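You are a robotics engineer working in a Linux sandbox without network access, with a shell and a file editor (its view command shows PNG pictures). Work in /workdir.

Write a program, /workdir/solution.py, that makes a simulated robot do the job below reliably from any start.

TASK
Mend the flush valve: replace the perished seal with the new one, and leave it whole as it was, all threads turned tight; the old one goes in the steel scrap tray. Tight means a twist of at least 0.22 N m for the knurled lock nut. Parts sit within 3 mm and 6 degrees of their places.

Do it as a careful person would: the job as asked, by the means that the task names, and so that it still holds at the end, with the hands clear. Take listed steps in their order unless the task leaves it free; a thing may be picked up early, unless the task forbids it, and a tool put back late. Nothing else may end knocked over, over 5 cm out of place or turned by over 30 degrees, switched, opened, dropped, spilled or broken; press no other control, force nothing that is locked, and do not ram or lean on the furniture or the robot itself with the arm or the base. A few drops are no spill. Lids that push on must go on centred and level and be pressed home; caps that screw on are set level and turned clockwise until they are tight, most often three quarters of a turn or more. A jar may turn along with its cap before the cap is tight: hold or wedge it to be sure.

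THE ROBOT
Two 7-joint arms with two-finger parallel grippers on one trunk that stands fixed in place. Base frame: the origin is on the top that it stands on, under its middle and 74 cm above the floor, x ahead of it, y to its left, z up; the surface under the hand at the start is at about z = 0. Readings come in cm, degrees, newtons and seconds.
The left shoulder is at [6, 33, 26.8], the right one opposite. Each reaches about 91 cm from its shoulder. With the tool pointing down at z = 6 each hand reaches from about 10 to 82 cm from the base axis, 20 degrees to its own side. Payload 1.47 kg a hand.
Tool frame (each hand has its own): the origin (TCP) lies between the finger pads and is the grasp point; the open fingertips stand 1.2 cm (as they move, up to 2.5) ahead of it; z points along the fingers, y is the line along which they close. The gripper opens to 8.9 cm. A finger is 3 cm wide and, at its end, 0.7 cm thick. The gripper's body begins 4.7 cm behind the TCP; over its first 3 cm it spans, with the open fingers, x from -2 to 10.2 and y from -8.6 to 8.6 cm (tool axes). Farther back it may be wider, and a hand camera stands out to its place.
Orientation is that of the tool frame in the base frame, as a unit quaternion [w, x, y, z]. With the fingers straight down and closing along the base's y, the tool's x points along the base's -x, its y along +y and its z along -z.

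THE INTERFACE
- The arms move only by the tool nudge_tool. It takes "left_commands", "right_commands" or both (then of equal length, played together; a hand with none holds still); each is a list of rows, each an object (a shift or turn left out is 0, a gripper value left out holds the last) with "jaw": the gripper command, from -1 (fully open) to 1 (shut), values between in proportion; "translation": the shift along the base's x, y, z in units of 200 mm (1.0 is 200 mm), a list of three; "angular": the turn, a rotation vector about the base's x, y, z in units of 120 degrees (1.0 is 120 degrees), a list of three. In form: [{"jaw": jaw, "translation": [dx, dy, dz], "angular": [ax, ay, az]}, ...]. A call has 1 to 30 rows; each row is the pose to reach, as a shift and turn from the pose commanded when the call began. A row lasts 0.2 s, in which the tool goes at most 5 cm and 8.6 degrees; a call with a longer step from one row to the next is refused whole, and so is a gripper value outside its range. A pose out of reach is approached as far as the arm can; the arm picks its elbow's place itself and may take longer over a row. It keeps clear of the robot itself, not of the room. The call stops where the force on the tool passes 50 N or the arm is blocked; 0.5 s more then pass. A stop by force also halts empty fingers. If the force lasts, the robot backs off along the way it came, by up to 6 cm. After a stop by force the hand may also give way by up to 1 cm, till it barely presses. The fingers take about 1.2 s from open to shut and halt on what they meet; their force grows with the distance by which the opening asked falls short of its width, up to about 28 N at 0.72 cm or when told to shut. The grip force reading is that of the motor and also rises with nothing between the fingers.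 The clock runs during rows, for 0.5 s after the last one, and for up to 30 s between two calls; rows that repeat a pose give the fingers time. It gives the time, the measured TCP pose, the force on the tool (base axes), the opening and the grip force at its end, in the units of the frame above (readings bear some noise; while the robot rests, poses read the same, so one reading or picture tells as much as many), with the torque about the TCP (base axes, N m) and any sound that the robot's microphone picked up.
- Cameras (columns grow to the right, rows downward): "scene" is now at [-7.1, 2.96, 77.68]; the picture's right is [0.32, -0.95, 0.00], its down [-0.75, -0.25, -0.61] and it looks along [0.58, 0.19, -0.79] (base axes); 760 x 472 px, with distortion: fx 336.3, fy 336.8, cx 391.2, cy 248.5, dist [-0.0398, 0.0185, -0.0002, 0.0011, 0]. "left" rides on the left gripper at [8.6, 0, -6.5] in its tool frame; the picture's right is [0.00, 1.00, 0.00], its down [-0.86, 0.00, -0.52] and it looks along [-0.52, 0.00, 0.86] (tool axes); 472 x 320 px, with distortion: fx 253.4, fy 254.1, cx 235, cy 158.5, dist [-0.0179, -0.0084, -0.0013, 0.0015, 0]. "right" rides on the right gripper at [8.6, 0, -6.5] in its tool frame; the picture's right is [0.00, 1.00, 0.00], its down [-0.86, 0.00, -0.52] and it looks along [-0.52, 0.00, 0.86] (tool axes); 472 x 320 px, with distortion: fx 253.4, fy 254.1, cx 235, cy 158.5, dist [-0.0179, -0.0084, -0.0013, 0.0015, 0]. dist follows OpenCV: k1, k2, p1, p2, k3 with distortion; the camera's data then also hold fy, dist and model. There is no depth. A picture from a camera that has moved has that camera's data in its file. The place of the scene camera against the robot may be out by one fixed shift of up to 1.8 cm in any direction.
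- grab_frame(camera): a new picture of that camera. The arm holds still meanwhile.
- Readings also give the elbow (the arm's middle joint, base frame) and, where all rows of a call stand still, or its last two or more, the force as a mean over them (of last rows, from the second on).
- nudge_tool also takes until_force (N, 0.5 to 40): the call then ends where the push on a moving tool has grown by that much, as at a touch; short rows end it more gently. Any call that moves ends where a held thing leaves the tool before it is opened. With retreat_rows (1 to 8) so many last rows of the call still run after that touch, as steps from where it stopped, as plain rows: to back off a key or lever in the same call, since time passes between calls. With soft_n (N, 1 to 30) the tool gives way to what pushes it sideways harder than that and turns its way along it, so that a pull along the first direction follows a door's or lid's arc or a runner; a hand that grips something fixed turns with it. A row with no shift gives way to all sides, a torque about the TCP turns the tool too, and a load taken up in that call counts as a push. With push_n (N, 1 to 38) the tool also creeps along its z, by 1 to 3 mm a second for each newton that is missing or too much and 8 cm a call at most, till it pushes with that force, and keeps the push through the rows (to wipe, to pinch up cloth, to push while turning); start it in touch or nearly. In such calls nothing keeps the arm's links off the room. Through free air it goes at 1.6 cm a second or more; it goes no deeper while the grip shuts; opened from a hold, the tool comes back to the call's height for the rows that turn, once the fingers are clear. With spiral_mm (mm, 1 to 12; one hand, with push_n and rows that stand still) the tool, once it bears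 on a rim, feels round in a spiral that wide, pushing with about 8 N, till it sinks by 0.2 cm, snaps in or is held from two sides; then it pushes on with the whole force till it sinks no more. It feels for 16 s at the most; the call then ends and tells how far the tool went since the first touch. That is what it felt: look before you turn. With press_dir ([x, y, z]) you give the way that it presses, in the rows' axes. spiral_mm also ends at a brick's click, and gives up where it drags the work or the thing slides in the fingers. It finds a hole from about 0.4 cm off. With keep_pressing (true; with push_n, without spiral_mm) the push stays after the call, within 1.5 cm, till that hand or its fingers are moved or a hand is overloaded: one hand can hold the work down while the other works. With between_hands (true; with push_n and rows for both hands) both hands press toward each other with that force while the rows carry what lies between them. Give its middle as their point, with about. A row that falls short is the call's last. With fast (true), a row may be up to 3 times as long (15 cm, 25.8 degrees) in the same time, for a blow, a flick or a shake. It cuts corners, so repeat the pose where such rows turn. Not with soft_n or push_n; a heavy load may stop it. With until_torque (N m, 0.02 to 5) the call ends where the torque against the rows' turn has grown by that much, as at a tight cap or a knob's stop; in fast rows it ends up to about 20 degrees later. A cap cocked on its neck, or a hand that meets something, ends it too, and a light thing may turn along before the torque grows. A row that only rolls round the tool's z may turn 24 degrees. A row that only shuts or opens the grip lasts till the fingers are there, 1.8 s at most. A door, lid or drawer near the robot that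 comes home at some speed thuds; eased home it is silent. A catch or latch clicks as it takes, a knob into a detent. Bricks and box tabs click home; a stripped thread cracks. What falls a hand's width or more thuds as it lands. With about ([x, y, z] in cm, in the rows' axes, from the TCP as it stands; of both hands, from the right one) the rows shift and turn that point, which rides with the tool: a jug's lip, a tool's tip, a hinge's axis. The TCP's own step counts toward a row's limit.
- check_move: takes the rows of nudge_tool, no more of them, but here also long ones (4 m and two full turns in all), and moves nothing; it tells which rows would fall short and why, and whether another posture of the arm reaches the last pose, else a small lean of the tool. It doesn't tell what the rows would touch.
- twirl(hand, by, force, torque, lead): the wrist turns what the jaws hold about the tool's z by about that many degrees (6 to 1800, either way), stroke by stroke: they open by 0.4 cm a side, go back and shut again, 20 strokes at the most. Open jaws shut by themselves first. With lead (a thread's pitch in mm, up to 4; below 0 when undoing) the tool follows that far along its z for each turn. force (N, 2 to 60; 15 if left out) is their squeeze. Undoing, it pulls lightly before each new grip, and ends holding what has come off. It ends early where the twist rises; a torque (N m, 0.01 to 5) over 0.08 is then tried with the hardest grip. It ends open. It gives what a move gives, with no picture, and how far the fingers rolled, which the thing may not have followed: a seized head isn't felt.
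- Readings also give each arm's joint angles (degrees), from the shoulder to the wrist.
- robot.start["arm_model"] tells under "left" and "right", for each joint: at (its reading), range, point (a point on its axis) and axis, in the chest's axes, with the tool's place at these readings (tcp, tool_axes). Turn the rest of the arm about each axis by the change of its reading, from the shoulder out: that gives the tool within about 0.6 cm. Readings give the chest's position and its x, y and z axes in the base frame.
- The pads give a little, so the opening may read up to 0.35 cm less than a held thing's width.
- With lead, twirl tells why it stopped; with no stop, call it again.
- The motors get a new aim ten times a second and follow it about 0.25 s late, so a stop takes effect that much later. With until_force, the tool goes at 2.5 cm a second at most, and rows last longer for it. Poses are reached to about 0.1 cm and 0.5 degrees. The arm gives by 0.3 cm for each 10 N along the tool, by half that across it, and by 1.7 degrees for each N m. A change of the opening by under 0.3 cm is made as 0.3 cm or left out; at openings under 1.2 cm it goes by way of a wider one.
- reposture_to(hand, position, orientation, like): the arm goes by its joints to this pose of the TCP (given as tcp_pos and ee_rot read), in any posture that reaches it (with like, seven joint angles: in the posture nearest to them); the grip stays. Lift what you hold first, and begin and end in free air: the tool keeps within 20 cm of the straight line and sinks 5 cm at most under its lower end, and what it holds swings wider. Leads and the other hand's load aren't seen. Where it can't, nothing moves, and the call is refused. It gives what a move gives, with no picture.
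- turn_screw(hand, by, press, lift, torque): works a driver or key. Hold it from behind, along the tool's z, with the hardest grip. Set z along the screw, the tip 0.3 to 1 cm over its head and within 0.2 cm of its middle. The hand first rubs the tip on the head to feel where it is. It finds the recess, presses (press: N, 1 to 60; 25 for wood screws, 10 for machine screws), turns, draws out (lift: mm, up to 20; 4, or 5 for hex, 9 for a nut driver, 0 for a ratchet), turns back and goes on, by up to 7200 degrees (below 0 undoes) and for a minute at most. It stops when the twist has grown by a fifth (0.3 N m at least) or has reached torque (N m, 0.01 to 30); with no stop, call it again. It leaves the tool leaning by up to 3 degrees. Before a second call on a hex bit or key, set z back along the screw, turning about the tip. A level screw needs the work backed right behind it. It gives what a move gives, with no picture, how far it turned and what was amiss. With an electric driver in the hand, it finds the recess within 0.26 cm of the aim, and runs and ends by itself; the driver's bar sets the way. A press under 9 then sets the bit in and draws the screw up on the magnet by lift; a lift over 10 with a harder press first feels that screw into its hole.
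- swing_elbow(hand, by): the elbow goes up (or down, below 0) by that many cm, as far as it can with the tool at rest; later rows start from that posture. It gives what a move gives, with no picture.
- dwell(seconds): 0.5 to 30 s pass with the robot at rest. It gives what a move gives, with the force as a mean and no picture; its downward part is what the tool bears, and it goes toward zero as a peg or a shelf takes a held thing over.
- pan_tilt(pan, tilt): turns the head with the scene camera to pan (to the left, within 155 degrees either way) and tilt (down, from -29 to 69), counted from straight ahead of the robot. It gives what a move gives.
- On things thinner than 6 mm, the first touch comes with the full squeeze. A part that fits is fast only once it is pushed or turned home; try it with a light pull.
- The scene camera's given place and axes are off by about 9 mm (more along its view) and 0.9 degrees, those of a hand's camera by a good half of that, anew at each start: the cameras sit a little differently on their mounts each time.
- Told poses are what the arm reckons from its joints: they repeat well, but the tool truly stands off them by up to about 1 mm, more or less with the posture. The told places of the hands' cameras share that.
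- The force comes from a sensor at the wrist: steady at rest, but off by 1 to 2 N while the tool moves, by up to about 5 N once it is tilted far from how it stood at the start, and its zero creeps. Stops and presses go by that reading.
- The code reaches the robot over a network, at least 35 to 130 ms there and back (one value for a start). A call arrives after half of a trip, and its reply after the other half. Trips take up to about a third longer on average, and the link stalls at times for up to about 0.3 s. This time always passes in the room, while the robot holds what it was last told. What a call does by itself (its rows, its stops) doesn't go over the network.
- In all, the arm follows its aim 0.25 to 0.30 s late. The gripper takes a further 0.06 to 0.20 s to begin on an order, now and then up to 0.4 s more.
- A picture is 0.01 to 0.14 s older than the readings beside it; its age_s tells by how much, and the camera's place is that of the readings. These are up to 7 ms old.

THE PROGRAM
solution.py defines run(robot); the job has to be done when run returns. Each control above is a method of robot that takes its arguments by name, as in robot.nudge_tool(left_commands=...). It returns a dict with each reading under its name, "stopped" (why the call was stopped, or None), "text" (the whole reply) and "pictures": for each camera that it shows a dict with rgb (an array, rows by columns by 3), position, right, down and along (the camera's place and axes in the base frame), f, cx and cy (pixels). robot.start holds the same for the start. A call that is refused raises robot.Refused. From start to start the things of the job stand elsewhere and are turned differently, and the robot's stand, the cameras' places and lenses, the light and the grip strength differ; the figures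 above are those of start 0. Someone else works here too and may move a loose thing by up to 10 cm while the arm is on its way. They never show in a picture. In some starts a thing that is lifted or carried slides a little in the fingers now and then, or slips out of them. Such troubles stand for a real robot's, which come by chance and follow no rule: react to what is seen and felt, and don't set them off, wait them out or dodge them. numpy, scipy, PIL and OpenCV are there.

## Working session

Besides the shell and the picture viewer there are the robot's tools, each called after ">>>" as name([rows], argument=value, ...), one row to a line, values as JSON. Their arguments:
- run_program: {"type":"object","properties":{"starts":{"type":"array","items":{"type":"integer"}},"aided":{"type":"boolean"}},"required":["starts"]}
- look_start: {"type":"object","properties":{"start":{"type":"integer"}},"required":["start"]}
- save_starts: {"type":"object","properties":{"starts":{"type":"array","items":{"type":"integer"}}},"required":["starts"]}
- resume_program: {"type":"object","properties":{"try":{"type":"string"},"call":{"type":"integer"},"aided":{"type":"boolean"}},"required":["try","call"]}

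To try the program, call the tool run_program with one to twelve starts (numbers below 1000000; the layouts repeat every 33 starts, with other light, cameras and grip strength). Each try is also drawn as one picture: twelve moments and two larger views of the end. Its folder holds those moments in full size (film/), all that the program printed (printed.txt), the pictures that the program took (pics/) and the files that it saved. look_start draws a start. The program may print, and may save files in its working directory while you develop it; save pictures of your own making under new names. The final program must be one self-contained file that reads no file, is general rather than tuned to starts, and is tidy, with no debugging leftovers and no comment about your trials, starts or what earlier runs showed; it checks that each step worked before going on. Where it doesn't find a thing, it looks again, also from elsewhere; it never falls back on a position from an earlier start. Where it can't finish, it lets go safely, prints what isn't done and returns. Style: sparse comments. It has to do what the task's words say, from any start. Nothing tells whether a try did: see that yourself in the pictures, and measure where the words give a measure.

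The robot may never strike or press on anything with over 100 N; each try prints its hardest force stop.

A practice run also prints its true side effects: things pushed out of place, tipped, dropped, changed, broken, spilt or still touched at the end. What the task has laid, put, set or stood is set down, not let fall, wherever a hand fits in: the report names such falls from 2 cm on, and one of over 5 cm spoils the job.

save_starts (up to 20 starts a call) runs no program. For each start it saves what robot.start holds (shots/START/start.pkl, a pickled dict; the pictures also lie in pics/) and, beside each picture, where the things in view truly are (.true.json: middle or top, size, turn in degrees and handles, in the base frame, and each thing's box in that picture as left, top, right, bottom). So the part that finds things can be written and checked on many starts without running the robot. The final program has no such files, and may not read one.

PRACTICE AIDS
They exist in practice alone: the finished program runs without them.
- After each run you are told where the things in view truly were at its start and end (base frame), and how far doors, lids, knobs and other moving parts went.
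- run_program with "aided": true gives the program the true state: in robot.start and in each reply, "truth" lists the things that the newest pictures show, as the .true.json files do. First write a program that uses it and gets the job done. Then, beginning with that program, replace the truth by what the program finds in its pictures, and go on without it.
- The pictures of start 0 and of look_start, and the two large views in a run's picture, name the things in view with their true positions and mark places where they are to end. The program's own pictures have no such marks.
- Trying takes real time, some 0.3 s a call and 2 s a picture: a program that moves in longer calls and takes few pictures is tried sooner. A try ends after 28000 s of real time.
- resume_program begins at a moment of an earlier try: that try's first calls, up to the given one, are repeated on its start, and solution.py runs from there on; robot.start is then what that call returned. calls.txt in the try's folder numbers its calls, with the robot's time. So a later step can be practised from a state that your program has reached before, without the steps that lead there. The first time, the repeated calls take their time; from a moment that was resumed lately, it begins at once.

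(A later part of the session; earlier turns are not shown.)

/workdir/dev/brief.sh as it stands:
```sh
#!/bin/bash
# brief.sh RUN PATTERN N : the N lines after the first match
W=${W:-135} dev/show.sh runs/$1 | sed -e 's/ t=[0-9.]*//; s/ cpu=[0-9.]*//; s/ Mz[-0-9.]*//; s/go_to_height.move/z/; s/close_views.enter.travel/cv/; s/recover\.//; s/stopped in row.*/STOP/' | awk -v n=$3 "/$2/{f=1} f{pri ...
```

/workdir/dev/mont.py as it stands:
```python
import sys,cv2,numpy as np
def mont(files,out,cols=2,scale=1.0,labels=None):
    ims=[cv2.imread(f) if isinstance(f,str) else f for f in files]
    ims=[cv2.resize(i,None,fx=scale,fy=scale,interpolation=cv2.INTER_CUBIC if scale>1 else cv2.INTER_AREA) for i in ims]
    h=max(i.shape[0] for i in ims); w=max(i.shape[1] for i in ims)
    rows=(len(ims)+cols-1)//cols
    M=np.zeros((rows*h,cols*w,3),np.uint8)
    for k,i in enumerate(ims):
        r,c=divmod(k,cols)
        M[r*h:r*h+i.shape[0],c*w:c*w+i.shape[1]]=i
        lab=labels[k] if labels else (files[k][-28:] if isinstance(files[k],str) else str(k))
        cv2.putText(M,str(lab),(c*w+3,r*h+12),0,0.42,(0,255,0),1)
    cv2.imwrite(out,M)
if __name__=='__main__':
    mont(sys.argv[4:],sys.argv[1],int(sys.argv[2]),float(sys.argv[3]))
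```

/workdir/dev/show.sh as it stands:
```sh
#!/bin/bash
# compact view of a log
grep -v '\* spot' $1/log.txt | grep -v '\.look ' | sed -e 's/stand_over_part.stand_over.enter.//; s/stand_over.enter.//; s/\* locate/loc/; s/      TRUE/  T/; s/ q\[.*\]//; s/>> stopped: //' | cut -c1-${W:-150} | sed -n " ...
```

>>> run_program(starts=[16,7,13,1,2,9], aided=true)

```text
start 16: the program ran to its end; ended at 597 s after 359 calls; force stops 0; side effects: none; picture: runs/031_start16/film.png
truly, at the start (base frame, cm): flush valve base middle [47.1, 19.1, 8.1], turned 165.0 degrees; new seal middle [25.0, 25.3, 2.3], turned 166.0 degrees; overflow tube middle [47.1, 19.1, 8.2], turned 165.0 degrees; valve float middle [47.1, 19.1, 6.0], turned 165.0 degrees; valve housing middle [47.1, 19.1, 7.8], turned 165.0 degrees; knurled lock nut middle [47.1, 19.1, 15.2], turned 165.0 degrees; perished seal middle [47.1, 19.1, 3.5], turned 165.0 degrees; scrap top [84.2, 30.4, 0.4], turned 172.0 degrees; valve leaflet middle [51.0, -15.4, 13.3], turned 171.0 degrees; seal board middle [25.0, 25.3, 1.4], turned 166.0 degrees; purple towel middle [92.3, -10.8, 1.8], its own corners [[99.0, -8.6, 0.3], [84.3, -1.6, 0.3], [82.5, -22.6, 0.3], [97.7, -10.6, 4.8]], 32% lying open
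truly, at the end (base frame, cm): flush valve base middle [46.7, 19.0, 8.1], turned 163.0 degrees; new seal middle [46.7, 18.9, 3.5], turned -122.0 degrees; valve housing middle [46.6, 19.0, 7.8], turned -116.0 degrees; knurled lock nut middle [46.7, 19.0, 15.2], turned -92.0 degrees; perished seal middle [84.4, 30.9, 0.7], turned -80.0 degrees; scrap top [84.2, 30.4, 0.4], turned 172.0 degrees; valve leaflet middle [51.0, -15.4, 13.3], turned 171.0 degrees; seal board middle [25.0, 25.3, 1.4], turned 166.0 degrees
! drop housing at 98 set_aside [43. 14. 29.]
Trying again: the housing slipped out of the fingers
! drop overflow tube at 128 set_aside [54. 19. 27.]
Trying again: the overflow tube slipped out of the fingers
! drop perished seal at 166 discard [80. 24. 17.]
Trying again: the perished seal slipped out of the fingers
Trying again: the lock nut slipped out of the fingers
Trying again: the lock nut slipped out of the fingers
The seal is replaced and the lock nut is tight.
calls 353 sim 597.1 real 993

start 7: the program ran to its end; ended at 1002 s after 662 calls; force stops 0; side effects: fv worn was dropped, not set down; picture: runs/031_start7/film.png
truly, at the start (base frame, cm): flush valve base middle [3.0, -19.4, 8.1], turned -99.0 degrees; valve housing middle [3.0, -19.4, 7.8], turned -99.0 degrees; knurled lock nut middle [3.0, -19.4, 15.2], turned -99.0 degrees; scrap top [17.6, 6.4, 0.4], turned -76.0 degrees; valve leaflet middle [39.7, -27.4, 13.3], turned -93.0 degrees; small t-shirt middle [37.8, -61.1, 3.2], its own corners (two of the hem, then the upper outer ends) [[29.9, -61.5, 0.1], [37.1, -60.7, 0.1], [42.7, -70.9, 0.1], [32.3, -53.4, 0.1]], the middle of its top edge [46.2, -63.3, 0.5], 21% lying open; purple towel middle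 [35.8, 17.3, 1.8], its own corners [[33.6, 24.0, 0.3], [26.6, 9.3, 0.3], [47.6, 7.5, 0.3], [35.6, 22.7, 4.8]], 32% lying open; steel scrap tray middle [17.6, 6.4, 1.4], turned -76.0 degrees; seal board middle [9.2, -52.4, 1.4], turned -112.0 degrees
truly, at the end (base frame, cm): flush valve base middle [3.6, -19.9, 8.1], turned -95.0 degrees; overflow tube middle [-5.9, -45.0, 4.5], turned 52.0 degrees; valve float middle [-5.8, -45.0, 2.3], turned 52.0 degrees; valve housing middle [22.4, -16.6, 6.6], turned -19.0 degrees; knurled lock nut middle [15.0, -10.6, 0.8], turned -69.0 degrees; perished seal middle [19.6, -22.1, 0.3], turned -72.0 degrees; scrap top [17.6, 6.4, 0.4], turned -76.0 degrees; radiator bleed key middle [67.6, 19.5, 0.0], turned to -0.0 degrees (shut 0.0, open 90.0); steel scrap tray middle [17.6, 6.4, 1.4], turned -76.0 degrees; valve leaflet middle [39.7, -27.4, 13.3], turned -93.0 degrees; purple towel middle [35.8, 17.3, 1.8], its own corners [[33.6, 24.0, 0.3], [26.6, 9.3, 0.3], [47.6, 7.5, 0.3], [35.6, 22.7, 4.8]], 32% lying open; seal board middle [9.2, -52.4, 1.4], turned -112.0 degrees
truly, parts that move: radiator bleed key turns from 0 (shut) to 90 (open) degrees: -0 at the start, -0 to -0 on the way, -0 at the end
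! drop overflow tube at 186 take [  4. -19.  22.]
Trying again: the overflow tube slipped out of the fingers
! drop perished seal at 221 discard [  4. -19.  20.]
Trying again: the perished seal slipped out of the fingers
Trying again: the perished seal can't be gripped
Trying again: the perished seal can't be gripped
Trying again: the perished seal can't be gripped
Trying again: the perished seal can't be gripped
Trying again: the perished seal lies where the hand can't take it
Trying again: the perished seal can't be gripped
Stopped: the perished seal can't be gripped
Not done: lay the perished seal in the scrap tray; put on the new seal; put on the overflow tube; put on the housing; screw the lock nut on tight
calls 658 sim 1001.7 real 1661

start 13: the program ran to its end; ended at 752 s after 475 calls; force stops 0; side effects: none; picture: runs/031_start13/film.png
truly, at the start (base frame, cm): flush valve base middle [22.9, -40.3, 8.1], turned -130.0 degrees; new seal middle [4.9, -50.1, 2.3], turned -114.0 degrees; overflow tube middle [22.9, -40.3, 8.2], turned -130.0 degrees; valve float middle [22.9, -40.3, 6.0], turned -130.0 degrees; valve housing middle [22.9, -40.3, 7.8], turned -130.0 degrees; knurled lock nut middle [22.9, -40.3, 15.2], turned -130.0 degrees; perished seal middle [22.9, -40.3, 3.5], turned -130.0 degrees; scrap top [13.4, 9.5, 0.4], turned -76.0 degrees; valve leaflet middle [42.9, -24.1, 13.3], turned -96.0 degrees; seal board middle [4.9, -50.1, 1.4], turned -114.0 degrees; purple towel middle [35.8, 17.2, 1.8], its own corners [[33.6, 24.0, 0.3], [26.6, 9.3, 0.3], [47.6, 7.5, 0.3], [35.6, 22.7, 4.8]], 32% lying open; small t-shirt middle [37.8, -61.1, 3.2], its own corners (two of the hem, then the upper outer ends)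 [[29.9, -61.5, 0.1], [37.1, -60.7, 0.1], [42.7, -70.9, 0.1], [32.3, -53.4, 0.1]], the middle of its top edge [46.2, -63.3, 0.5], 21% lying open; steel scrap tray middle [13.4, 9.5, 1.4], turned -76.0 degrees
truly, at the end (base frame, cm): flush valve base middle [22.7, -39.6, 8.1], turned -130.0 degrees; overflow tube middle [22.7, -39.6, 8.2], turned -22.0 degrees; valve float middle [22.7, -39.5, 6.0], turned -22.0 degrees; valve housing middle [22.7, -39.5, 7.8], turned 110.0 degrees; knurled lock nut middle [22.7, -39.6, 15.2], turned 83.0 degrees; perished seal middle [13.6, 9.5, 0.7], turned 60.0 degrees; scrap top [13.4, 9.5, 0.4], turned -76.0 degrees; valve leaflet middle [42.9, -24.1, 13.3], turned -96.0 degrees; seal board middle [4.9, -50.1, 1.4], turned -114.0 degrees; small t-shirt middle [37.8, -61.1, 3.2], its own corners (two of the hem, then the upper outer ends) [[29.9, -61.5, 0.1], [37.1, -60.7, 0.1], [42.7, -70.9, 0.1], [32.3, -53.4, 0.1]], the middle of its top edge [46.2, -63.3, 0.5], 21% lying open; radiator bleed key middle [67.6, 19.5, 0.0], turned to -0.0 degrees (shut 0.0, open 90.0); purple towel middle [35.8, 17.2, 1.8], its own corners [[33.6, 24.0, 0.3], [26.6, 9.3, 0.3], [47.6, 7.5, 0.3], [35.6, 22.7, 4.8]], 32% lying open
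truly, parts that move: radiator bleed key turns from 0 (shut) to 90 (open) degrees: -0 at the start, -0 to -0 on the way, -0 at the end
! drop housing at 156 set_aside [ 23. -33.  29.]
Trying again: the housing slipped out of the fingers
! drop overflow tube at 191 set_aside [ 26. -54.  28.]
Trying again: the overflow tube slipped out of the fingers
! drop perished seal at 226 discard [ 29. -31.  37.]
Trying again: the perished seal slipped out of the fingers
The seal is replaced and the lock nut is tight.
calls 469 sim 752.3 real 1616

start 1: the program ran to its end; ended at 321 s after 198 calls; force stops 0; side effects: none; picture: runs/031_start1/film.png
truly, at the start (base frame, cm): flush valve base middle [15.8, 16.5, 8.1], turned -160.0 degrees; new seal middle [13.7, -0.2, 2.3], turned -57.0 degrees; valve housing middle [15.8, 16.5, 7.8], turned -160.0 degrees; knurled lock nut middle [15.8, 16.5, 15.2], turned -160.0 degrees; valve leaflet middle [47.2, 22.9, 13.3], turned -75.0 degrees; small t-shirt middle [42.8, -16.1, 3.2], its own corners (two of the hem, then the upper outer ends) [[34.9, -16.5, 0.1], [42.1, -15.7, 0.1], [47.7, -25.9, 0.1], [37.3, -8.4, 0.1]], the middle of its top edge [51.2, -18.3, 0.5], 21% lying open; steel scrap tray middle [12.4, 56.1, 1.4], turned -59.0 degrees; purple towel middle [40.8, 62.3, 1.8], its own corners [[38.6, 69.0, 0.3], [31.6, 54.3, 0.3], [52.6, 52.5, 0.3], [40.6, 67.7, 4.8]], 32% lying open; seal board middle [13.7, -0.2, 1.4], turned -57.0 degrees
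truly, at the end (base frame, cm): flush valve base middle [16.0, 16.6, 8.1], turned -156.0 degrees; new seal middle [13.7, 0.4, 2.5], turned -53.0 degrees; overflow tube middle [16.0, 16.5, 8.2], turned -156.0 degrees; valve float middle [16.0, 16.5, 6.0], turned -156.0 degrees; valve housing middle [8.6, 7.8, 3.4], turned -164.0 degrees; knurled lock nut middle [31.6, 6.0, 0.8], turned -102.0 degrees; perished seal middle [16.0, 16.6, 3.5], turned -156.0 degrees; seal board middle [13.9, -0.6, 1.4], turned -58.0 degrees; small t-shirt middle [42.8, -16.1, 3.2], its own corners (two of the hem, then the upper outer ends) [[34.9, -16.5, 0.1], [42.1, -15.7, 0.1], [47.7, -25.9, 0.1], [37.3, -8.4, 0.1]], the middle of its top edge [51.2, -18.3, 0.5], 21% lying open
! drop housing at 146 set_aside [ 4. 15. 29.]
Trying again: the housing slipped out of the fingers
Trying again: the housing lies where the hand can't take it
Trying again: the housing lies where the hand can't take it
Trying again: the housing lies where the hand can't take it
Trying again: the housing lies where the hand can't take it
Trying again: the housing lies where the hand can't take it
Trying again: the housing lies where the hand can't take it
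Stopped: the housing lies where the hand can't take it
Not done: take off the housing; take off the overflow tube; lay the perished seal in the scrap tray; put on the new seal; put on the overflow tube; put on the housing; screw the lock nut on tight
calls 196 sim 320.7 real 527

start 2: the program ran to its end; ended at 357 s after 209 calls; force stops 1, the hardest at 50 N; side effects: fv worn was dropped, not set down; picture: runs/031_start2/film.png
truly, at the start (base frame, cm): flush valve base middle [49.4, 26.3, 8.1], turned 158.0 degrees; new seal middle [29.4, 18.7, 2.3], turned -169.0 degrees; overflow tube middle [49.4, 26.3, 8.2], turned 158.0 degrees; valve float middle [49.4, 26.3, 6.0], turned 158.0 degrees; valve housing middle [49.4, 26.3, 7.8], turned 158.0 degrees; knurled lock nut middle [49.4, 26.3, 15.2], turned 158.0 degrees; perished seal middle [49.4, 26.3, 3.5], turned 158.0 degrees; scrap top [77.5, 11.9, 0.4], turned 166.0 degrees; valve leaflet middle [50.7, -15.2, 13.3], turned 164.0 degrees; seal board middle [29.4, 18.7, 1.4], turned -169.0 degrees
truly, at the end (base frame, cm): flush valve base middle [43.1, 30.6, 8.1], turned -177.0 degrees; new seal middle [29.4, 18.7, 2.3], turned -169.0 degrees; overflow tube middle [33.8, 30.6, 4.5], turned 136.0 degrees; valve float middle [33.8, 30.5, 2.3], turned 136.0 degrees; valve housing middle [49.4, 9.1, 6.6], turned -148.0 degrees; knurled lock nut middle [64.5, 30.0, 0.8], turned -64.0 degrees; perished seal middle [77.7, 22.1, 0.3], turned 88.0 degrees; scrap top [77.5, 11.9, 0.4], turned 166.0 degrees; steel scrap tray middle [77.5, 11.9, 1.4], turned 166.0 degrees; valve leaflet middle [50.7, -15.2, 13.3], turned 164.0 degrees
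! drop housing at 97 set_aside [53. 21. 29.]
Trying again: the housing slipped out of the fingers
! drop overflow tube at 129 take [49. 26. 15.]
! drop perished seal at 153 discard [77. 18. 17.]
Trying again: the perished seal slipped out of the fingers
Trying again: the perished seal lies where the hand can't take it
Trying again: the perished seal lies where the hand can't take it
Trying again: the perished seal lies where the hand can't take it
Trying again: the perished seal lies where the hand can't take it
Trying again: the perished seal lies where the hand can't take it
Trying again: the perished seal lies where the hand can't take it
Stopped: the perished seal lies where the hand can't take it
Not done: lay the perished seal in the scrap tray; put on the new seal; put on the overflow tube; put on the housing; screw the lock nut on tight
calls 203 sim 357.3 real 570

start 9: the program ran to its end; ended at 609 s after 355 calls; force stops 1, the hardest at 50 N; side effects: none; picture: runs/031_start9/film.png
truly, at the start (base frame, cm): flush valve base middle [39.4, 12.9, 8.1], turned -164.0 degrees; new seal middle [27.0, 27.1, 2.3], turned 166.0 degrees; overflow tube middle [39.4, 12.9, 8.2], turned -164.0 degrees; valve float middle [39.4, 12.9, 6.0], turned -164.0 degrees; valve housing middle [39.4, 12.9, 7.8], turned -164.0 degrees; knurled lock nut middle [39.4, 12.9, 15.2], turned -164.0 degrees; perished seal middle [39.4, 12.9, 3.5], turned -164.0 degrees; scrap top [85.5, 27.5, 0.4], turned 170.0 degrees; valve leaflet middle [54.1, -18.3, 13.3], turned 173.0 degrees; seal board middle [27.0, 27.1, 1.4], turned 166.0 degrees
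truly, at the end (base frame, cm): flush valve base middle [23.1, 6.5, 8.1], turned -5.0 degrees; new seal middle [23.1, 6.5, 3.5], turned 94.0 degrees; overflow tube middle [23.1, 6.4, 8.2], turned -166.0 degrees; valve housing middle [23.1, 6.4, 7.8], turned 71.0 degrees; knurled lock nut middle [23.1, 6.5, 15.2], turned -108.0 degrees; valve leaflet middle [54.1, -18.3, 13.3], turned 173.0 degrees; small t-shirt middle [13.9, -12.8, 3.2], its own corners (two of the hem, then the upper outer ends) [[13.5, -4.9, 0.1], [14.3, -12.1, 0.1], [4.1, -17.7, 0.1], [21.6, -7.3, 0.1]], the middle of its top edge [11.7, -21.2, 0.5], 21% lying open; seal board middle [27.0, 27.1, 1.4], turned 166.0 degrees
! drop housing at 95 set_aside [45.  9. 30.]
Trying again: the housing slipped out of the fingers
Trying again: the housing had to be laid where there is more room
! drop overflow tube at 148 take [39. 13. 15.]
! drop new seal at 188 refit [28. 17. 20.]
Trying again: the new seal slipped out of the fingers
The seal is replaced and the lock nut is tight.
calls 349 sim 608.5 real 970
```

```bash
cd /workdir; W=200 dev/brief.sh 031_start9 "^14[3-4] " 40
```

```text
143 take.move L p[39.25 12.81 20.14] az135 F[0.1 -0.4 0.3] w4.35
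144 take.move L p[39.25 12.79 19.60] az135 F[0.0 -0.3 0.5] w4.35
145 take.close_in.lower.z L p[39.25 12.75 13.17] az135 F[0.1 -0.5 0.3] w4.35
146 take.close_in.lower.z L p[39.25 12.73 12.22] az135 F[0.1 -0.4 0.3] w4.35
147 take.close_in.shut_on.grip L p[39.25 12.75 12.23] az135 F[0.5 0.3 0.6] w2.40
  T tube[39.2, 12.8, 8.2]/-163.0
    ! INJECTED DROP overflow tube
148 take.lift.z L p[39.25 12.78 14.60] az135 F[1.0 -0.1 0.5] w2.40
  T base[39.2, 12.9, 8.1]/-162.0 tube[39.2, 12.9, 8.2]/-164.0 old[39.2, 12.9, 3.5]/-162.0
149 set_aside.travel L p[24.00 7.48 26.44] az120 F[-0.2 -0.7 0.6] w2.40
  T base[23.3, 6.3, 8.7]/9.0/tilt10 tube[24.3, 7.2, 20.1]/-179.0/tilt7 old[22.5, 5.9, 4.2]/9.0/tilt10
150 set_aside.touch_down.z L p[24.20 6.57 14.25] az120 F[-0.6 -0.6 -0.5] w2.43 >> STOP
  T base[23.8, 6.6, 8.3]/9.0/tilt4 tube[23.9, 6.6, 8.5]/-179.0/tilt4 old[23.5, 6.4, 3.8]/9.0/tilt4
151 set_aside.touch_down.lower.z L p[24.20 6.55 14.20] az120 F[-0.6 -0.6 0.4] w2.43 >> STOP
  T base[23.8, 6.6, 8.3]/8.0/tilt4 tube[23.9, 6.6, 8.5]/-178.0/tilt4 old[23.5, 6.5, 3.7]/8.0/tilt4
152 set_aside.touch_down.lower.z L p[24.18 6.48 14.19] az120 F[-0.3 -0.6 0.6] w2.43 >> STOP
  T base[23.8, 6.6, 8.3]/7.0/tilt3 tube[23.9, 6.6, 8.5]/-178.0/tilt3 old[23.5, 6.5, 3.7]/8.0/tilt3
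    * touch_down (5.69, 'pitch', 90.0, 'hold', 8.5)
153 set_aside.move L p[24.05 7.59 26.45] az120 F[0.2 -0.7 0.2] w2.43
  T base[23.3, 7.2, 8.2]/2.0/tilt2 tube[23.8, 7.7, 20.7]/-178.0/tilt3 old[23.3, 7.0, 3.6]/3.0/tilt2
154 set_aside.travel L p[49.63 21.73 46.46] az145 F[0.8 -0.6 -0.2] w2.43
  T base[23.3, 7.0, 8.1]/2.0 tube[52.4, 20.6, 41.5]/-152.0/tilt31 old[23.3, 7.0, 3.5]/3.0
155 set_aside.travel L p[46.50 29.95 26.50] az150 F[0.3 -0.5 0.1] w2.43
  T tube[46.2, 30.0, 20.8]/-148.0/tilt3
156 set_aside.touch_down.z L p[46.46 29.94 11.78] az150 F[0.2 -0.5 -0.5] w2.43
  T tube[46.1, 30.0, 6.0]/-148.0/tilt3
157 set_aside.touch_down.lower.z L p[46.51 29.97 10.39] az150 F[0.5 -0.5 0.4] w2.43 >> STOP
  T tube[46.2, 30.0, 4.6]/-148.0/tilt3
158 set_aside.touch_down.lower.z L p[46.53 29.96 10.38] az150 F[0.3 -0.5 0.8] w2.40 >> STOP
    * touch_down (1.88, 'pitch', 90.0, 'hold', 8.5)
159 set_aside.let_go L p[46.50 30.02 10.34] az150 F[0.3 -0.5 0.3] w3.73
  T tube[46.1, 30.0, 4.5]/-145.0
160 set_aside.let_go.z L p[46.49 30.00 14.45] az150 F[0.4 -0.4 0.3] w3.73
161 take.travel L p[39.26 12.68 21.57] az15 F[0.3 -0.3 0.2] w3.73
    loc ('valve', False, [39.26, 12.75])
163 take.stand_over_part.stand_over.search.scout.travel L p[37.62 11.88 38.03] az45 F[0.1 -0.5 0.2] w3.73
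    loc ('valve', np.True_, [23.15, 6.82])
165 take.travel L p[23.12 6.81 21.59] az-165 F[0.5 -0.3 0.4] w3.73
    loc ('valve', np.True_, [23.23, 6.92])
167 take.move L p[24.01 7.06 20.07] az-165 F[0.6 -0.9 0.3] w5.99
```

```bash
cd /workdir; W=200 dev/brief.sh 031_start2 "^12[6-7] " 24; W=200 dev/brief.sh 031_start2 "^15[1-2] " 45
```

```text
126 take.close_in.lower.z L p[49.28 26.38 13.18] az-30 F[-0.8 -0.3 -0.2] w4.39
127 take.close_in.lower.z L p[49.26 26.38 12.20] az-30 F[-1.0 -0.4 -0.2] w4.39
128 take.close_in.shut_on.grip L p[49.25 26.37 12.19] az-30 F[-1.3 -0.9 -0.2] w2.37
  T tube[49.4, 26.3, 8.2]/160.0
    ! INJECTED DROP overflow tube
129 take.lift.z L p[49.21 26.38 14.58] az-30 F[-0.8 -0.3 -0.1] w2.37
  T tube[49.4, 26.2, 8.2]/160.0
130 set_aside.travel L p[36.05 34.47 26.39] az-30 F[-0.3 -0.5 -0.5] w2.37
  T base[39.7, 33.6, 9.1]/-149.0/tilt20 tube[36.7, 34.1, 20.1]/162.0/tilt8 old[41.2, 33.3, 4.8]/-149.0/tilt20
131 set_aside.touch_down.z L p[37.04 34.47 13.81] az-30 F[-1.9 -0.3 2.2] w2.31 >> STOP
  T base[38.9, 33.4, 9.2]/-170.0/tilt23 tube[38.8, 33.4, 9.3]/166.0/tilt23 old[40.3, 32.5, 4.9]/-170.0/tilt23
132 set_aside.touch_down.lower.z L p[37.05 34.47 13.80] az-30 F[-0.8 -0.7 -0.1] w2.31 >> STOP
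  T base[38.9, 33.4, 9.2]/-170.0/tilt22 old[40.4, 32.5, 4.9]/-170.0/tilt23
133 set_aside.touch_down.lower.z L p[37.09 34.47 13.80] az-30 F[-0.7 -0.6 0.2] w2.31 >> STOP
  T tube[38.8, 33.4, 9.3]/166.0/tilt22 old[40.4, 32.5, 4.9]/-170.0/tilt22
    * touch_down (5.3, 'pitch', 90.0, 'hold', 8.5)
134 set_aside.move L p[35.89 34.54 26.35] az-30 F[-0.5 -0.3 -0.9] w2.31
  T base[43.1, 30.5, 8.1]/-177.0 tube[37.7, 33.5, 21.8]/166.0/tilt22 old[43.2, 30.5, 3.5]/-178.0
135 set_aside.travel L p[31.56 34.43 26.40] az-60 F[-0.4 -0.4 -0.8] w2.31
  T tube[32.5, 32.7, 21.8]/136.0/tilt21
136 set_aside.touch_down.z L p[31.51 34.48 11.72] az-60 F[-0.7 -0.4 -0.7] w2.31
  T tube[32.5, 32.8, 7.2]/136.0/tilt21
137 set_aside.touch_down.lower.z L p[31.61 34.49 9.50] az-60 F[-0.9 -0.3 0.2] w2.31 >> STOP
  T tube[32.5, 32.7, 5.0]/136.0/tilt21
151 discard.travel L p[75.97 18.45 16.98] az-90 F[-0.8 0.0 -0.3] w4.68
  T old[76.0, 18.0, 15.5]/-118.0/tilt10
    loc ('scrap tray', np.True_, [77.5, 11.8])
    ! INJECTED DROP perished seal
153 discard.travel L p[76.74 18.39 17.02] az-90 F[-1.1 0.0 -0.5] w0.00
  T old[77.7, 22.1, 0.3]/88.0/tilt180
154 grip L p[76.72 18.39 17.01] az-90 F[-0.9 -0.2 -0.8] w5.95
155 z L p[76.56 18.45 21.29] az-90 F[-0.9 0.1 -0.6] w5.95
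156 grip L p[76.56 18.44 21.27] az-90 F[-1.0 -0.3 -0.6] w8.84
157 hunt.scout.travel L p[57.33 24.84 38.11] az-90 F[-1.0 0.0 0.1] w8.84
    * sightings [(0.98, [77.6, 22.4, 0.2, 0.0, 0.0]), (0.49, [74.7, 15.9, 0.6, 0.0, 0.0]), (0.39, [73.3, 9.6, 0.6, 0.0, 0.0])]
159 hunt.cv L p[74.57 27.66 14.68] az-60 F[-0.9 0.0 -0.4] w8.84
161 hunt.cv L p[74.54 17.22 14.65] az60 F[-0.7 0.0 -0.1] w8.84
    * fit_part (0.94, [77.65, 22.14, 0.25, 0.0, 0.0], -0.25)
163 z L p[74.35 17.36 29.93] az60 F[-0.7 0.2 -0.2] w8.84
164 grip L p[74.32 17.34 29.99] az60 F[-0.7 0.2 -0.1] w8.84
165 hunt.scout.travel L p[57.31 24.87 38.04] az90 F[-0.7 0.1 -0.7] w8.84
    * sightings [(0.98, [77.5, 22.4, 0.2, 0.0, 0.0]), (0.45, [74.6, 16.6, 0.6, 0.0, 0.0]), (0.4, [73.1, 10.0, 0.6, 0.0, 0.0])]
167 hunt.cv L p[74.49 17.15 14.61] az60 F[-0.7 0.1 -0.1] w8.84
169 hunt.cv L p[71.44 22.36 14.60] az-0 F[-0.8 0.3 -0.5] w8.84
    * fit_part (0.94, [77.65, 22.12, 0.25, 0.0, 0.0], -0.25)
171 z L p[71.49 22.28 30.06] az0 F[-0.7 0.2 -0.2] w8.84
172 grip L p[71.45 22.31 29.93] az0 F[-0.6 0.2 -0.5] w8.84
173 hunt.scout.travel L p[57.37 24.88 38.00] az45 F[-0.8 0.2 -0.8] w8.84
    * sightings [(0.99, [77.6, 22.4, 0.2, 0.0, 0.0]), (0.46, [75.0, 16.4, 0.6, 0.0, 0.0]), (0.42, [73.5, 9.8, 0.6, 0.0, 0.0])]
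175 hunt.cv L p[74.65 17.10 14.63] az60 F[-0.5 0.0 -0.6] w8.84
177 hunt.cv L p[71.59 22.34 14.62] az-0 F[-0.5 0.0 -0.2] w8.84
    * fit_part (0.93, [77.6, 22.13, 0.25, 0.0, 0.0], -0.25)
179 z L p[71.57 22.38 29.91] az-0 F[-0.9 0.0 -0.8] w8.84
180 grip L p[71.57 22.36 29.98] az-0 F[-0.7 0.1 -0.4] w8.84
181 hunt.scout.travel L p[57.39 24.83 37.95] az45 F[-0.8 -0.1 -0.7] w8.84
    * sightings [(0.99, [77.6, 22.3, 0.2, 0.0, 0.0]), (0.46, [74.9, 16.4, 0.6, 0.0, 0.0]), (0.42, [73.5, 9.8, 0.6, 0.0, 0.0])]
183 hunt.cv L p[74.60 17.03 14.60] az60 F[-0.6 0.1 -0.1] w8.84
185 hunt.cv L p[71.61 22.30 14.63] az0 F[-0.8 0.1 -0.6] w8.84
    * fit_part (0.94, [77.68, 22.13, 0.25, 0.0, 0.0], -0.25)
187 z L p[71.51 22.28 29.97] az0 F[-0.6 0.1 -0.9] w8.84
188 grip L p[71.62 22.30 29.99] az0 F[-0.7 0.0 -0.8] w8.84
189 hunt.scout.travel L p[57.32 24.84 37.92] az45 F[-1.0 0.3 -1.2] w8.84
    * sightings [(0.99, [77.6, 22.3, 0.2, 0.0, 0.0]), (0.46, [74.9, 16.4, 0.6, 0.0, 0.0]), (0.41, [73.5, 9.9, 0.6, 0.0, 0.0])]
191 hunt.cv L p[74.58 17.10 14.55] az60 F[-0.9 -0.2 -0.6] w8.84
193 hunt.cv L p[71.58 22.29 14.63] az0 F[-0.7 0.4 -0.7] w8.84
    * fit_part (0.95, [77.7, 22.15, 0.25, 0.0, 0.0], -0.25)
195 z L p[71.65 22.32 29.95] az0 F[-0.8 0.3 -0.3] w8.84
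196 grip L p[71.62 22.35 30.03] az0 F[-1.0 0.2 -0.6] w8.84
197 hunt.scout.travel L p[57.31 24.85 38.01] az45 F[-1.1 0.2 -0.9] w8.84
```

```bash
cd /workdir; W=170 dev/brief.sh 031_start7 "^22[0-1] " 62; cat dev/lib.py; ls dev
```

```text
220 take.lift.z R p[3.91 -18.95 19.64] az-120 F[0.3 0.4 -0.5] w4.62
  T base[3.4, -19.7, 8.1]/-95.0 old[3.5, -19.7, 18.2]/-111.0
    ! INJECTED DROP perished seal
221 discard.travel R p[3.96 -19.01 19.82] az-121 F[0.2 0.3 -0.6] w0.00
  T old[19.6, -22.1, 0.3]/-72.0
222 grip R p[3.96 -19.01 19.82] az-121 F[0.1 0.1 -0.5] w5.96
223 z R p[3.94 -19.02 30.09] az-121 F[0.2 0.2 -0.5] w5.96
224 grip R p[3.94 -19.01 29.99] az-121 F[0.1 0.0 -0.5] w8.84
225 hunt.scout.travel R p[-0.23 -9.89 38.04] az-90 F[0.2 0.0 -0.4] w8.84
    * sightings [(0.9, [19.4, -22.0, 0.2, 0.0, 0.0]), (0.41, [15.9, 2.0, 0.6, 0.0, 0.0]), (0.39, [29.0, -19.9, 0.2, 0.0, 0.0])]
227 hunt.cv R p[19.48 -22.05 20.66] az-30 F[0.3 0.2 -0.2] w8.84
229 hunt.cv R p[19.42 -22.03 20.60] az-120 F[0.1 0.4 -0.6] w8.84
    * fit_part (0.65, [19.55, -22.1, 0.25, 0.0, 0.0], -0.25)
231 hunt.scout.travel R p[22.96 -16.06 38.08] az-135 F[0.0 0.1 -0.6] w8.84
    * sightings [(0.44, [19.4, -21.7, 0.2, 0.0, 0.0]), (0.39, [21.4, 3.6, 0.6, 0.0, 0.0]), (0.36, [15.0, 2.1, 0.6, 0.0, 0.0])]
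233 hunt.cv R p[19.40 -21.74 20.61] az-0 F[0.3 0.2 -0.6] w8.84
235 hunt.cv R p[19.35 -21.71 20.58] az-120 F[0.1 0.3 -0.3] w8.84
    * fit_part (0.67, [19.56, -22.11, 0.25, 0.0, 0.0], -0.25)
237 hunt.scout.travel R p[-0.20 -9.92 38.07] az0 F[-0.1 0.4 -0.4] w8.84
    * sightings [(0.89, [19.6, -22.2, 0.2, 0.0, 0.0]), (0.43, [16.4, 2.2, 0.6, 0.0, 0.0]), (0.39, [14.3, 10.8, 0.6, 0.0, 0.0])]
239 hunt.cv R p[17.56 3.97 31.79] az-34 F[0.2 0.4 -0.3] w8.84
240 hunt.cv R p[16.46 2.17 11.95] az-30 F[-0.3 0.1 -0.8] w8.84
242 hunt.cv R p[7.46 5.35 26.29] az-63 F[0.4 0.6 -0.2] w8.84
243 hunt.cv R p[16.41 2.21 12.03] az150 F[0.1 0.5 -0.5] w8.84
    * fit_part (0.41, [15.17, 1.43, 1.35, -46.25, 27.71], -0.25)
245 hunt.scout.travel R p[12.24 -9.87 37.95] az180 F[0.0 0.5 -0.5] w8.84
    * sightings [(0.49, [19.1, -23.0, 0.2, 0.0, 0.0]), (0.38, [15.4, 2.1, 0.6, 0.0, 0.0]), (0.35, [21.8, 3.6, 0.6, 0.0, 0.0])]
247 hunt.scout.travel R p[22.92 -50.05 38.02] az90 F[0.0 0.5 -0.2] w8.84
    * sightings [(0.9, [19.5, -22.3, 0.2, 0.0, 0.0]), (0.48, [20.8, -1.4, 0.2, 0.0, 0.0]), (0.45, [22.9, -13.0, 0.2, 0.0, 0.0])]
249 hunt.cv R p[32.25 -6.45 43.81] az82 F[0.0 0.3 -0.3] w8.84
250 hunt.cv R p[20.75 -1.47 11.58] az90 F[0.5 -0.1 -1.0] w8.84
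252 hunt.cv R p[6.31 4.48 17.54] az-108 F[0.3 0.5 -0.2] w8.84
253 hunt.cv R p[20.79 -1.47 11.57] az-60 F[0.0 0.4 -0.6] w8.84
    * fit_part (0.42, [21.72, 3.4, 2.45, 6.67, -43.67], -0.25)
255 hunt.scout.travel R p[3.12 -10.97 34.37] az-37 F[0.3 0.5 -0.7] w8.84
256 hunt.scout.travel R p[-10.98 -16.09 38.03] az0 F[0.1 0.4 -0.3] w8.84
    * sightings [(0.84, [19.6, -22.2, 0.2, 0.0, 0.0]), (0.51, [-4.3, -48.5, 0.2, 0.0, 0.0]), (0.48, [6.3, -18.4, 0.2, 0.0, 0.0])]
258 hunt.cv R p[5.41 -6.07 55.55] az-34 F[-0.1 0.5 -0.2] w8.84
259 hunt.cv R p[30.61 -39.96 37.33] az-135 F[0.1 0.6 -0.4] w8.84
260 hunt.cv R p[-4.30 -48.53 20.63] az120 F[-0.2 0.4 -0.3] w8.84
262 hunt.cv R p[-4.31 -48.53 20.59] az30 F[0.1 0.6 -0.6] w8.84
    * fit_part (0.4, [-5.99, -44.06, 4.64, 13.33, 90.05], -0.25)
264 hunt.scout.travel R p[-11.01 -50.05 38.11] az-0 F[0.0 0.6 -0.8] w8.84
    * sightings [(0.56, [0.9, -20.0, 0.2, 0.0, 0.0]), (0.48, [5.1, -17.2, 0.2, 0.0, 0.0]), (0.44, [17.1, 4.1, 0.6, 0.0, 0.0])]
266 hunt.cv R p[23.83 -37.25 29.71] az165 F[0.2 0.6 -0.5] w8.84
267 hunt.cv R p[0.95 -20.04 20.64] az-30 F[0.2 0.5 -0.7] w8.84
269 hunt.cv R p[0.95 -20.04 20.59] az-120 F[0.1 0.5 -0.4] w8.84
    * fit_part (0.48, [0.52, -17.61, -1.31, 34.34, 54.58], -0.25)
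271 hunt.scout.travel R p[-10.98 -16.06 38.05] az-45 F[0.3 0.5 -0.4] w8.84
    * sightings [(0.77, [19.7, -22.1, 0.2, 0.0, 0.0]), (0.46, [-5.0, -50.4, 0.2, 0.0, 0.0]), (0.4, [17.9, 2.1, 0.6, 0.0, 0.0])]
273 hunt.cv R p[21.27 -28.18 42.32] az-156 F[0.0 0.5 -0.4] w8.84
274 hunt.cv R p[-5.07 -50.34 11.59] az60 F[0.0 0.9 -0.7] w8.84
276 hunt.cv R p[-8.02 -54.38 21.19] az-19 F[0.1 0.7 -0.6] w8.84
277 hunt.cv R p[-4.99 -50.39 11.63] az-60 F[-0.1 0.8 -0.4] w8.84
    * fit_part (0.0, None, None)
279 take.travel R p[19.49 -44.35 32.81] az89 F[0.0 0.7 -0.6] w8.84
280 take.travel R p[3.55 -19.56 21.64] az-120 F[0.2 0.7 -0.3] w8.84
    loc ('valve', np.True_, [3.51, -19.58])
282 take.move R p[3.94 -18.90 20.14] az-120 F[0.1 0.8 -0.5] w5.96
283 take.move R p[3.95 -18.87 19.67] az-120 F[0.0 0.4 -0.3] w5.96
284 take.close_in.lower.z R p[3.92 -18.93 5.86] az-120 F[0.0 0.7 -0.4] w5.96
285 take.close_in.lower.z R p[3.96 -18.87 4.85] az-120 F[0.1 0.3 -0.2] w5.96
import pickle,json,sys,glob,os,time
sys.path.insert(0,'/workdir/dev')
from mont import mont
exec(''.join(open(f).read() for f in sorted(glob.glob('/workdir/src/[a-z]_*.py'))))
np.set_printoptions(precision=2,suppress=True,linewidth=200)
STARTS=[s for s in range(33) if s!=26]
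def load(st): return pickle.load(open(f'/workdir/shots/{st}/start.pkl','rb'))
def truth(st):
    T={}
    for c in ('scene','left','right'):
        for t in json.load(open(f'/workdir/shots/{st}/pics/000_{c}.true.json'))['things']: T.setdefault(t['name'],t)
    return T
def paint(v):
    im=v.picture['rgb'][:,:,::-1].copy(); o=np.zeros_like(im)
    for k,c in (('grey',(128,128,128)),('cream',(200,255,255)),('dark',(60,0,60)),('wood',(0,150,0)),('blue',(255,0,0)),('red',(0,0,255))): o[v.classes[k]]=c
    o[v.robot<1e4]=(o[v.robot<1e4]*0.6+np.array([90,60,0])).astype(np.uint8)
    return o
def start_view(s,c):
    K={h:Kinematics(s,h) for h in HANDS}
    sp=[MAST]+[K[h].spheres(s[h+'_joint angles'],s[h+'_opening'])[:(len(LINKS) if h==c else None)] for h in HANDS]
    hulls=[s[c+'_tcp_pos']+f@from_quat(s[c+'_ee_rot']).T for f in finger_hulls(s[c+'_opening'])] if c!='scene' else []
    return View(s['pictures'][c],Palette(),np.zeros(6),np.vstack(sp),hulls)
def room_img(j,name=None,k=4):
    r=j.room; im=np.zeros(r.wood.shape+(3,),np.uint8); inside=r.beyond(r.cells)<0
    im[inside]=(70,70,70); im[r.empty[...,0]]=(0,140,0); im[r.known&~r.empty[...,0]]=(140,140,0)
    H=(r.distance<0).sum(-1); h=H>0; im[h]=np.stack([0*H,r.looked*120,100+8*H],-1)[h]
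    im=cv2.resize(im,None,fx=k,fy=k,interpolation=cv2.INTER_NEAREST)
    px=lambda p:(int((p[1]-r.cells[0,0,1])/r.CELL*k+k/2),int((p[0]-r.cells[0,0,0])/r.CELL*k+k/2))
    for t in set(j.things)|set(j.score):
        if t.place is not None: cv2.circle(im,px(t.place),int(t.radius/r.CELL*k),(255,255,255),1)
    for h in HANDS:
        for s in j.body(h): cv2.circle(im,px(s),int(s[3]/r.CELL*k),(255,120,120),1)
    im=im[::-1,::-1].copy()
    if name: cv2.imwrite(name,im)
    return im
def why(self,keys,azimuths,opening,skip=(),alone=False):
    arm, azimuths = self.arms[self.hand], np.asarray(azimuths, float)
    keys = np.array([[*point, behind, pitch] for point, behind, _, pitch in keys]); steps = [keys[0]]
    for a, b in zip(keys, keys[1:]):
        count = int(np.ceil(max(norm(b[:4] - a[:4]) / 4.5, abs(b[4] - a[4]) / 12, 1))); steps += list(np.linspace(a, b, count + 1)[1:])
    index, q = self.reach(steps[0][:3] - steps[0][3] * heading(azimuths), hand_axes(azimuths, steps[0][4]))
    azimuths, postures, good = azimuths[index], [q], np.ones(len(q), bool)
    for step in steps[1:]:
        q, reached = arm.solve(q, step[:3] - step[3] * heading(azimuths), hand_axes(azimuths, step[4]), 6)
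        good &= reached & (np.abs(q - postures[-1]).max(1) < 35) & (q[:, 3] > 25); postures.append(q)
    q=np.stack(postures,1); sp=arm.spheres(q,opening); mv=sp[...,5:,:]
    G={'low':8*(mv[...,:-4,2]-mv[...,:-4,3]).min(-1),'over':28-(self.room.beyond(mv)+mv[...,3]).max(-1),'room':self.room.gap(mv[...,3:,:]).min(-1)-1,
       'lim':np.minimum(q-arm.low,arm.high-q).min(-1)-4,'mast':sphere_gap(mv,MAST)-1.2,'self':sphere_gap(sp[...,17:,:],sp[...,:9,:])-.8,'other':sphere_gap(mv,self.body(self.other())[:5 if alone else None])-3}
    for t in self.things:
        if t not in skip: G[t.name]=t.gap(mv).min(-1)-.8
    for i in np.argsort(azimuths,kind='stable'):
        print(azimuths[i],good[i],q[i,0].round(),q[i,q.shape[1]*2//3].round(),{k:round(float(v[i].min()),1) for k,v in G.items() if v[i].min()<2})
def replay_views(folder,upto=999):
    "yields (call number, camera, View, truth dict) for a logged run"
    s,rec=pickle.load(open(folder+'/replay.pkl','rb'))
    class R: start=s
    j=Job(R); T={}
    for n,r in enumerate([s]+[r[2] for r in rec[:upto]]):
        if not isinstance(r,dict): continue
        j.state.update(r)
        for t in r.get('truth') or []: T[t['name']]=t
        for c,p in (r.get('pictures') or {}).items(): yield n,c,j.view(c,p),dict(T),j
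def paint(v):
    o=np.zeros_like(v.picture['rgb'])
    for k,c in (('warm',(0,90,0)),('grey',(90,90,90)),('pale',(200,255,255)),('dark',(60,0,60)),('wood',(0,150,0)),('blue',(255,0,0)),('red',(0,0,255))): o[v.classes[k]]=c
    o[v.robot<1e4]=(o[v.robot<1e4]*0.6+np.array([90,60,0])).astype(np.uint8)
    return o
def crop(v,point,half=30,k=4,both=True):
    u=v.project(np.array(point,float)); f=lambda im:cv2.resize(cv2.getRectSubPix(np.ascontiguousarray(im),(2*half,2*half),(float(round(u[0])),float(round(u[1])))),None,fx=k,fy=k,interpolation=cv2.INTER_NEAREST)
    return np.vstack([f(v.picture['rgb'][:,:,::-1]),f(paint(v))]) if both else f(v.picture['rgb'][:,:,::-1])
def real_job(folder,upto=19):
    V=list(replay_views(folder,upto)); j=V[0][4]; j.room.outline([v[2] for v in V if v[1]=='scene'])
    for n,c,v,T,_ in V: j.spot(v,c!='scene')
    for n,c,v,T,_ in V:
        if c!='scene': j.room.carve(v,j.valve)
    j.chart(); j.board.place=j.spare.place; j.things=[j.valve,j.spare,j.board,j.tray]
    return j
brief.sh
build.sh
cal.py
cam.py
cmd.py
col.py
data.py
e1.py
e10.py
e11.py
e12.py
e2.py
e3.py
e4.py
e5.py
e6.py
e7.py
e8.py
e9.py
ev1.py
ev2.py
ev3.py
ev4.py
ev5.py
events.py
fitk.py
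head.py
k0.py
k1.py
k2.py
k3.py
layouts.pkl
layouts.py
lib.py
list.py
loc.py
log.py
m1.py
m2.py
m3.py
mock.py
mock0.py
mont.py
show.sh
strokes.py
t1.py
t2.py
v0.py
v1.py
v2.py
v3.py
v4.py
v5.py
v6.py
x1.py
```

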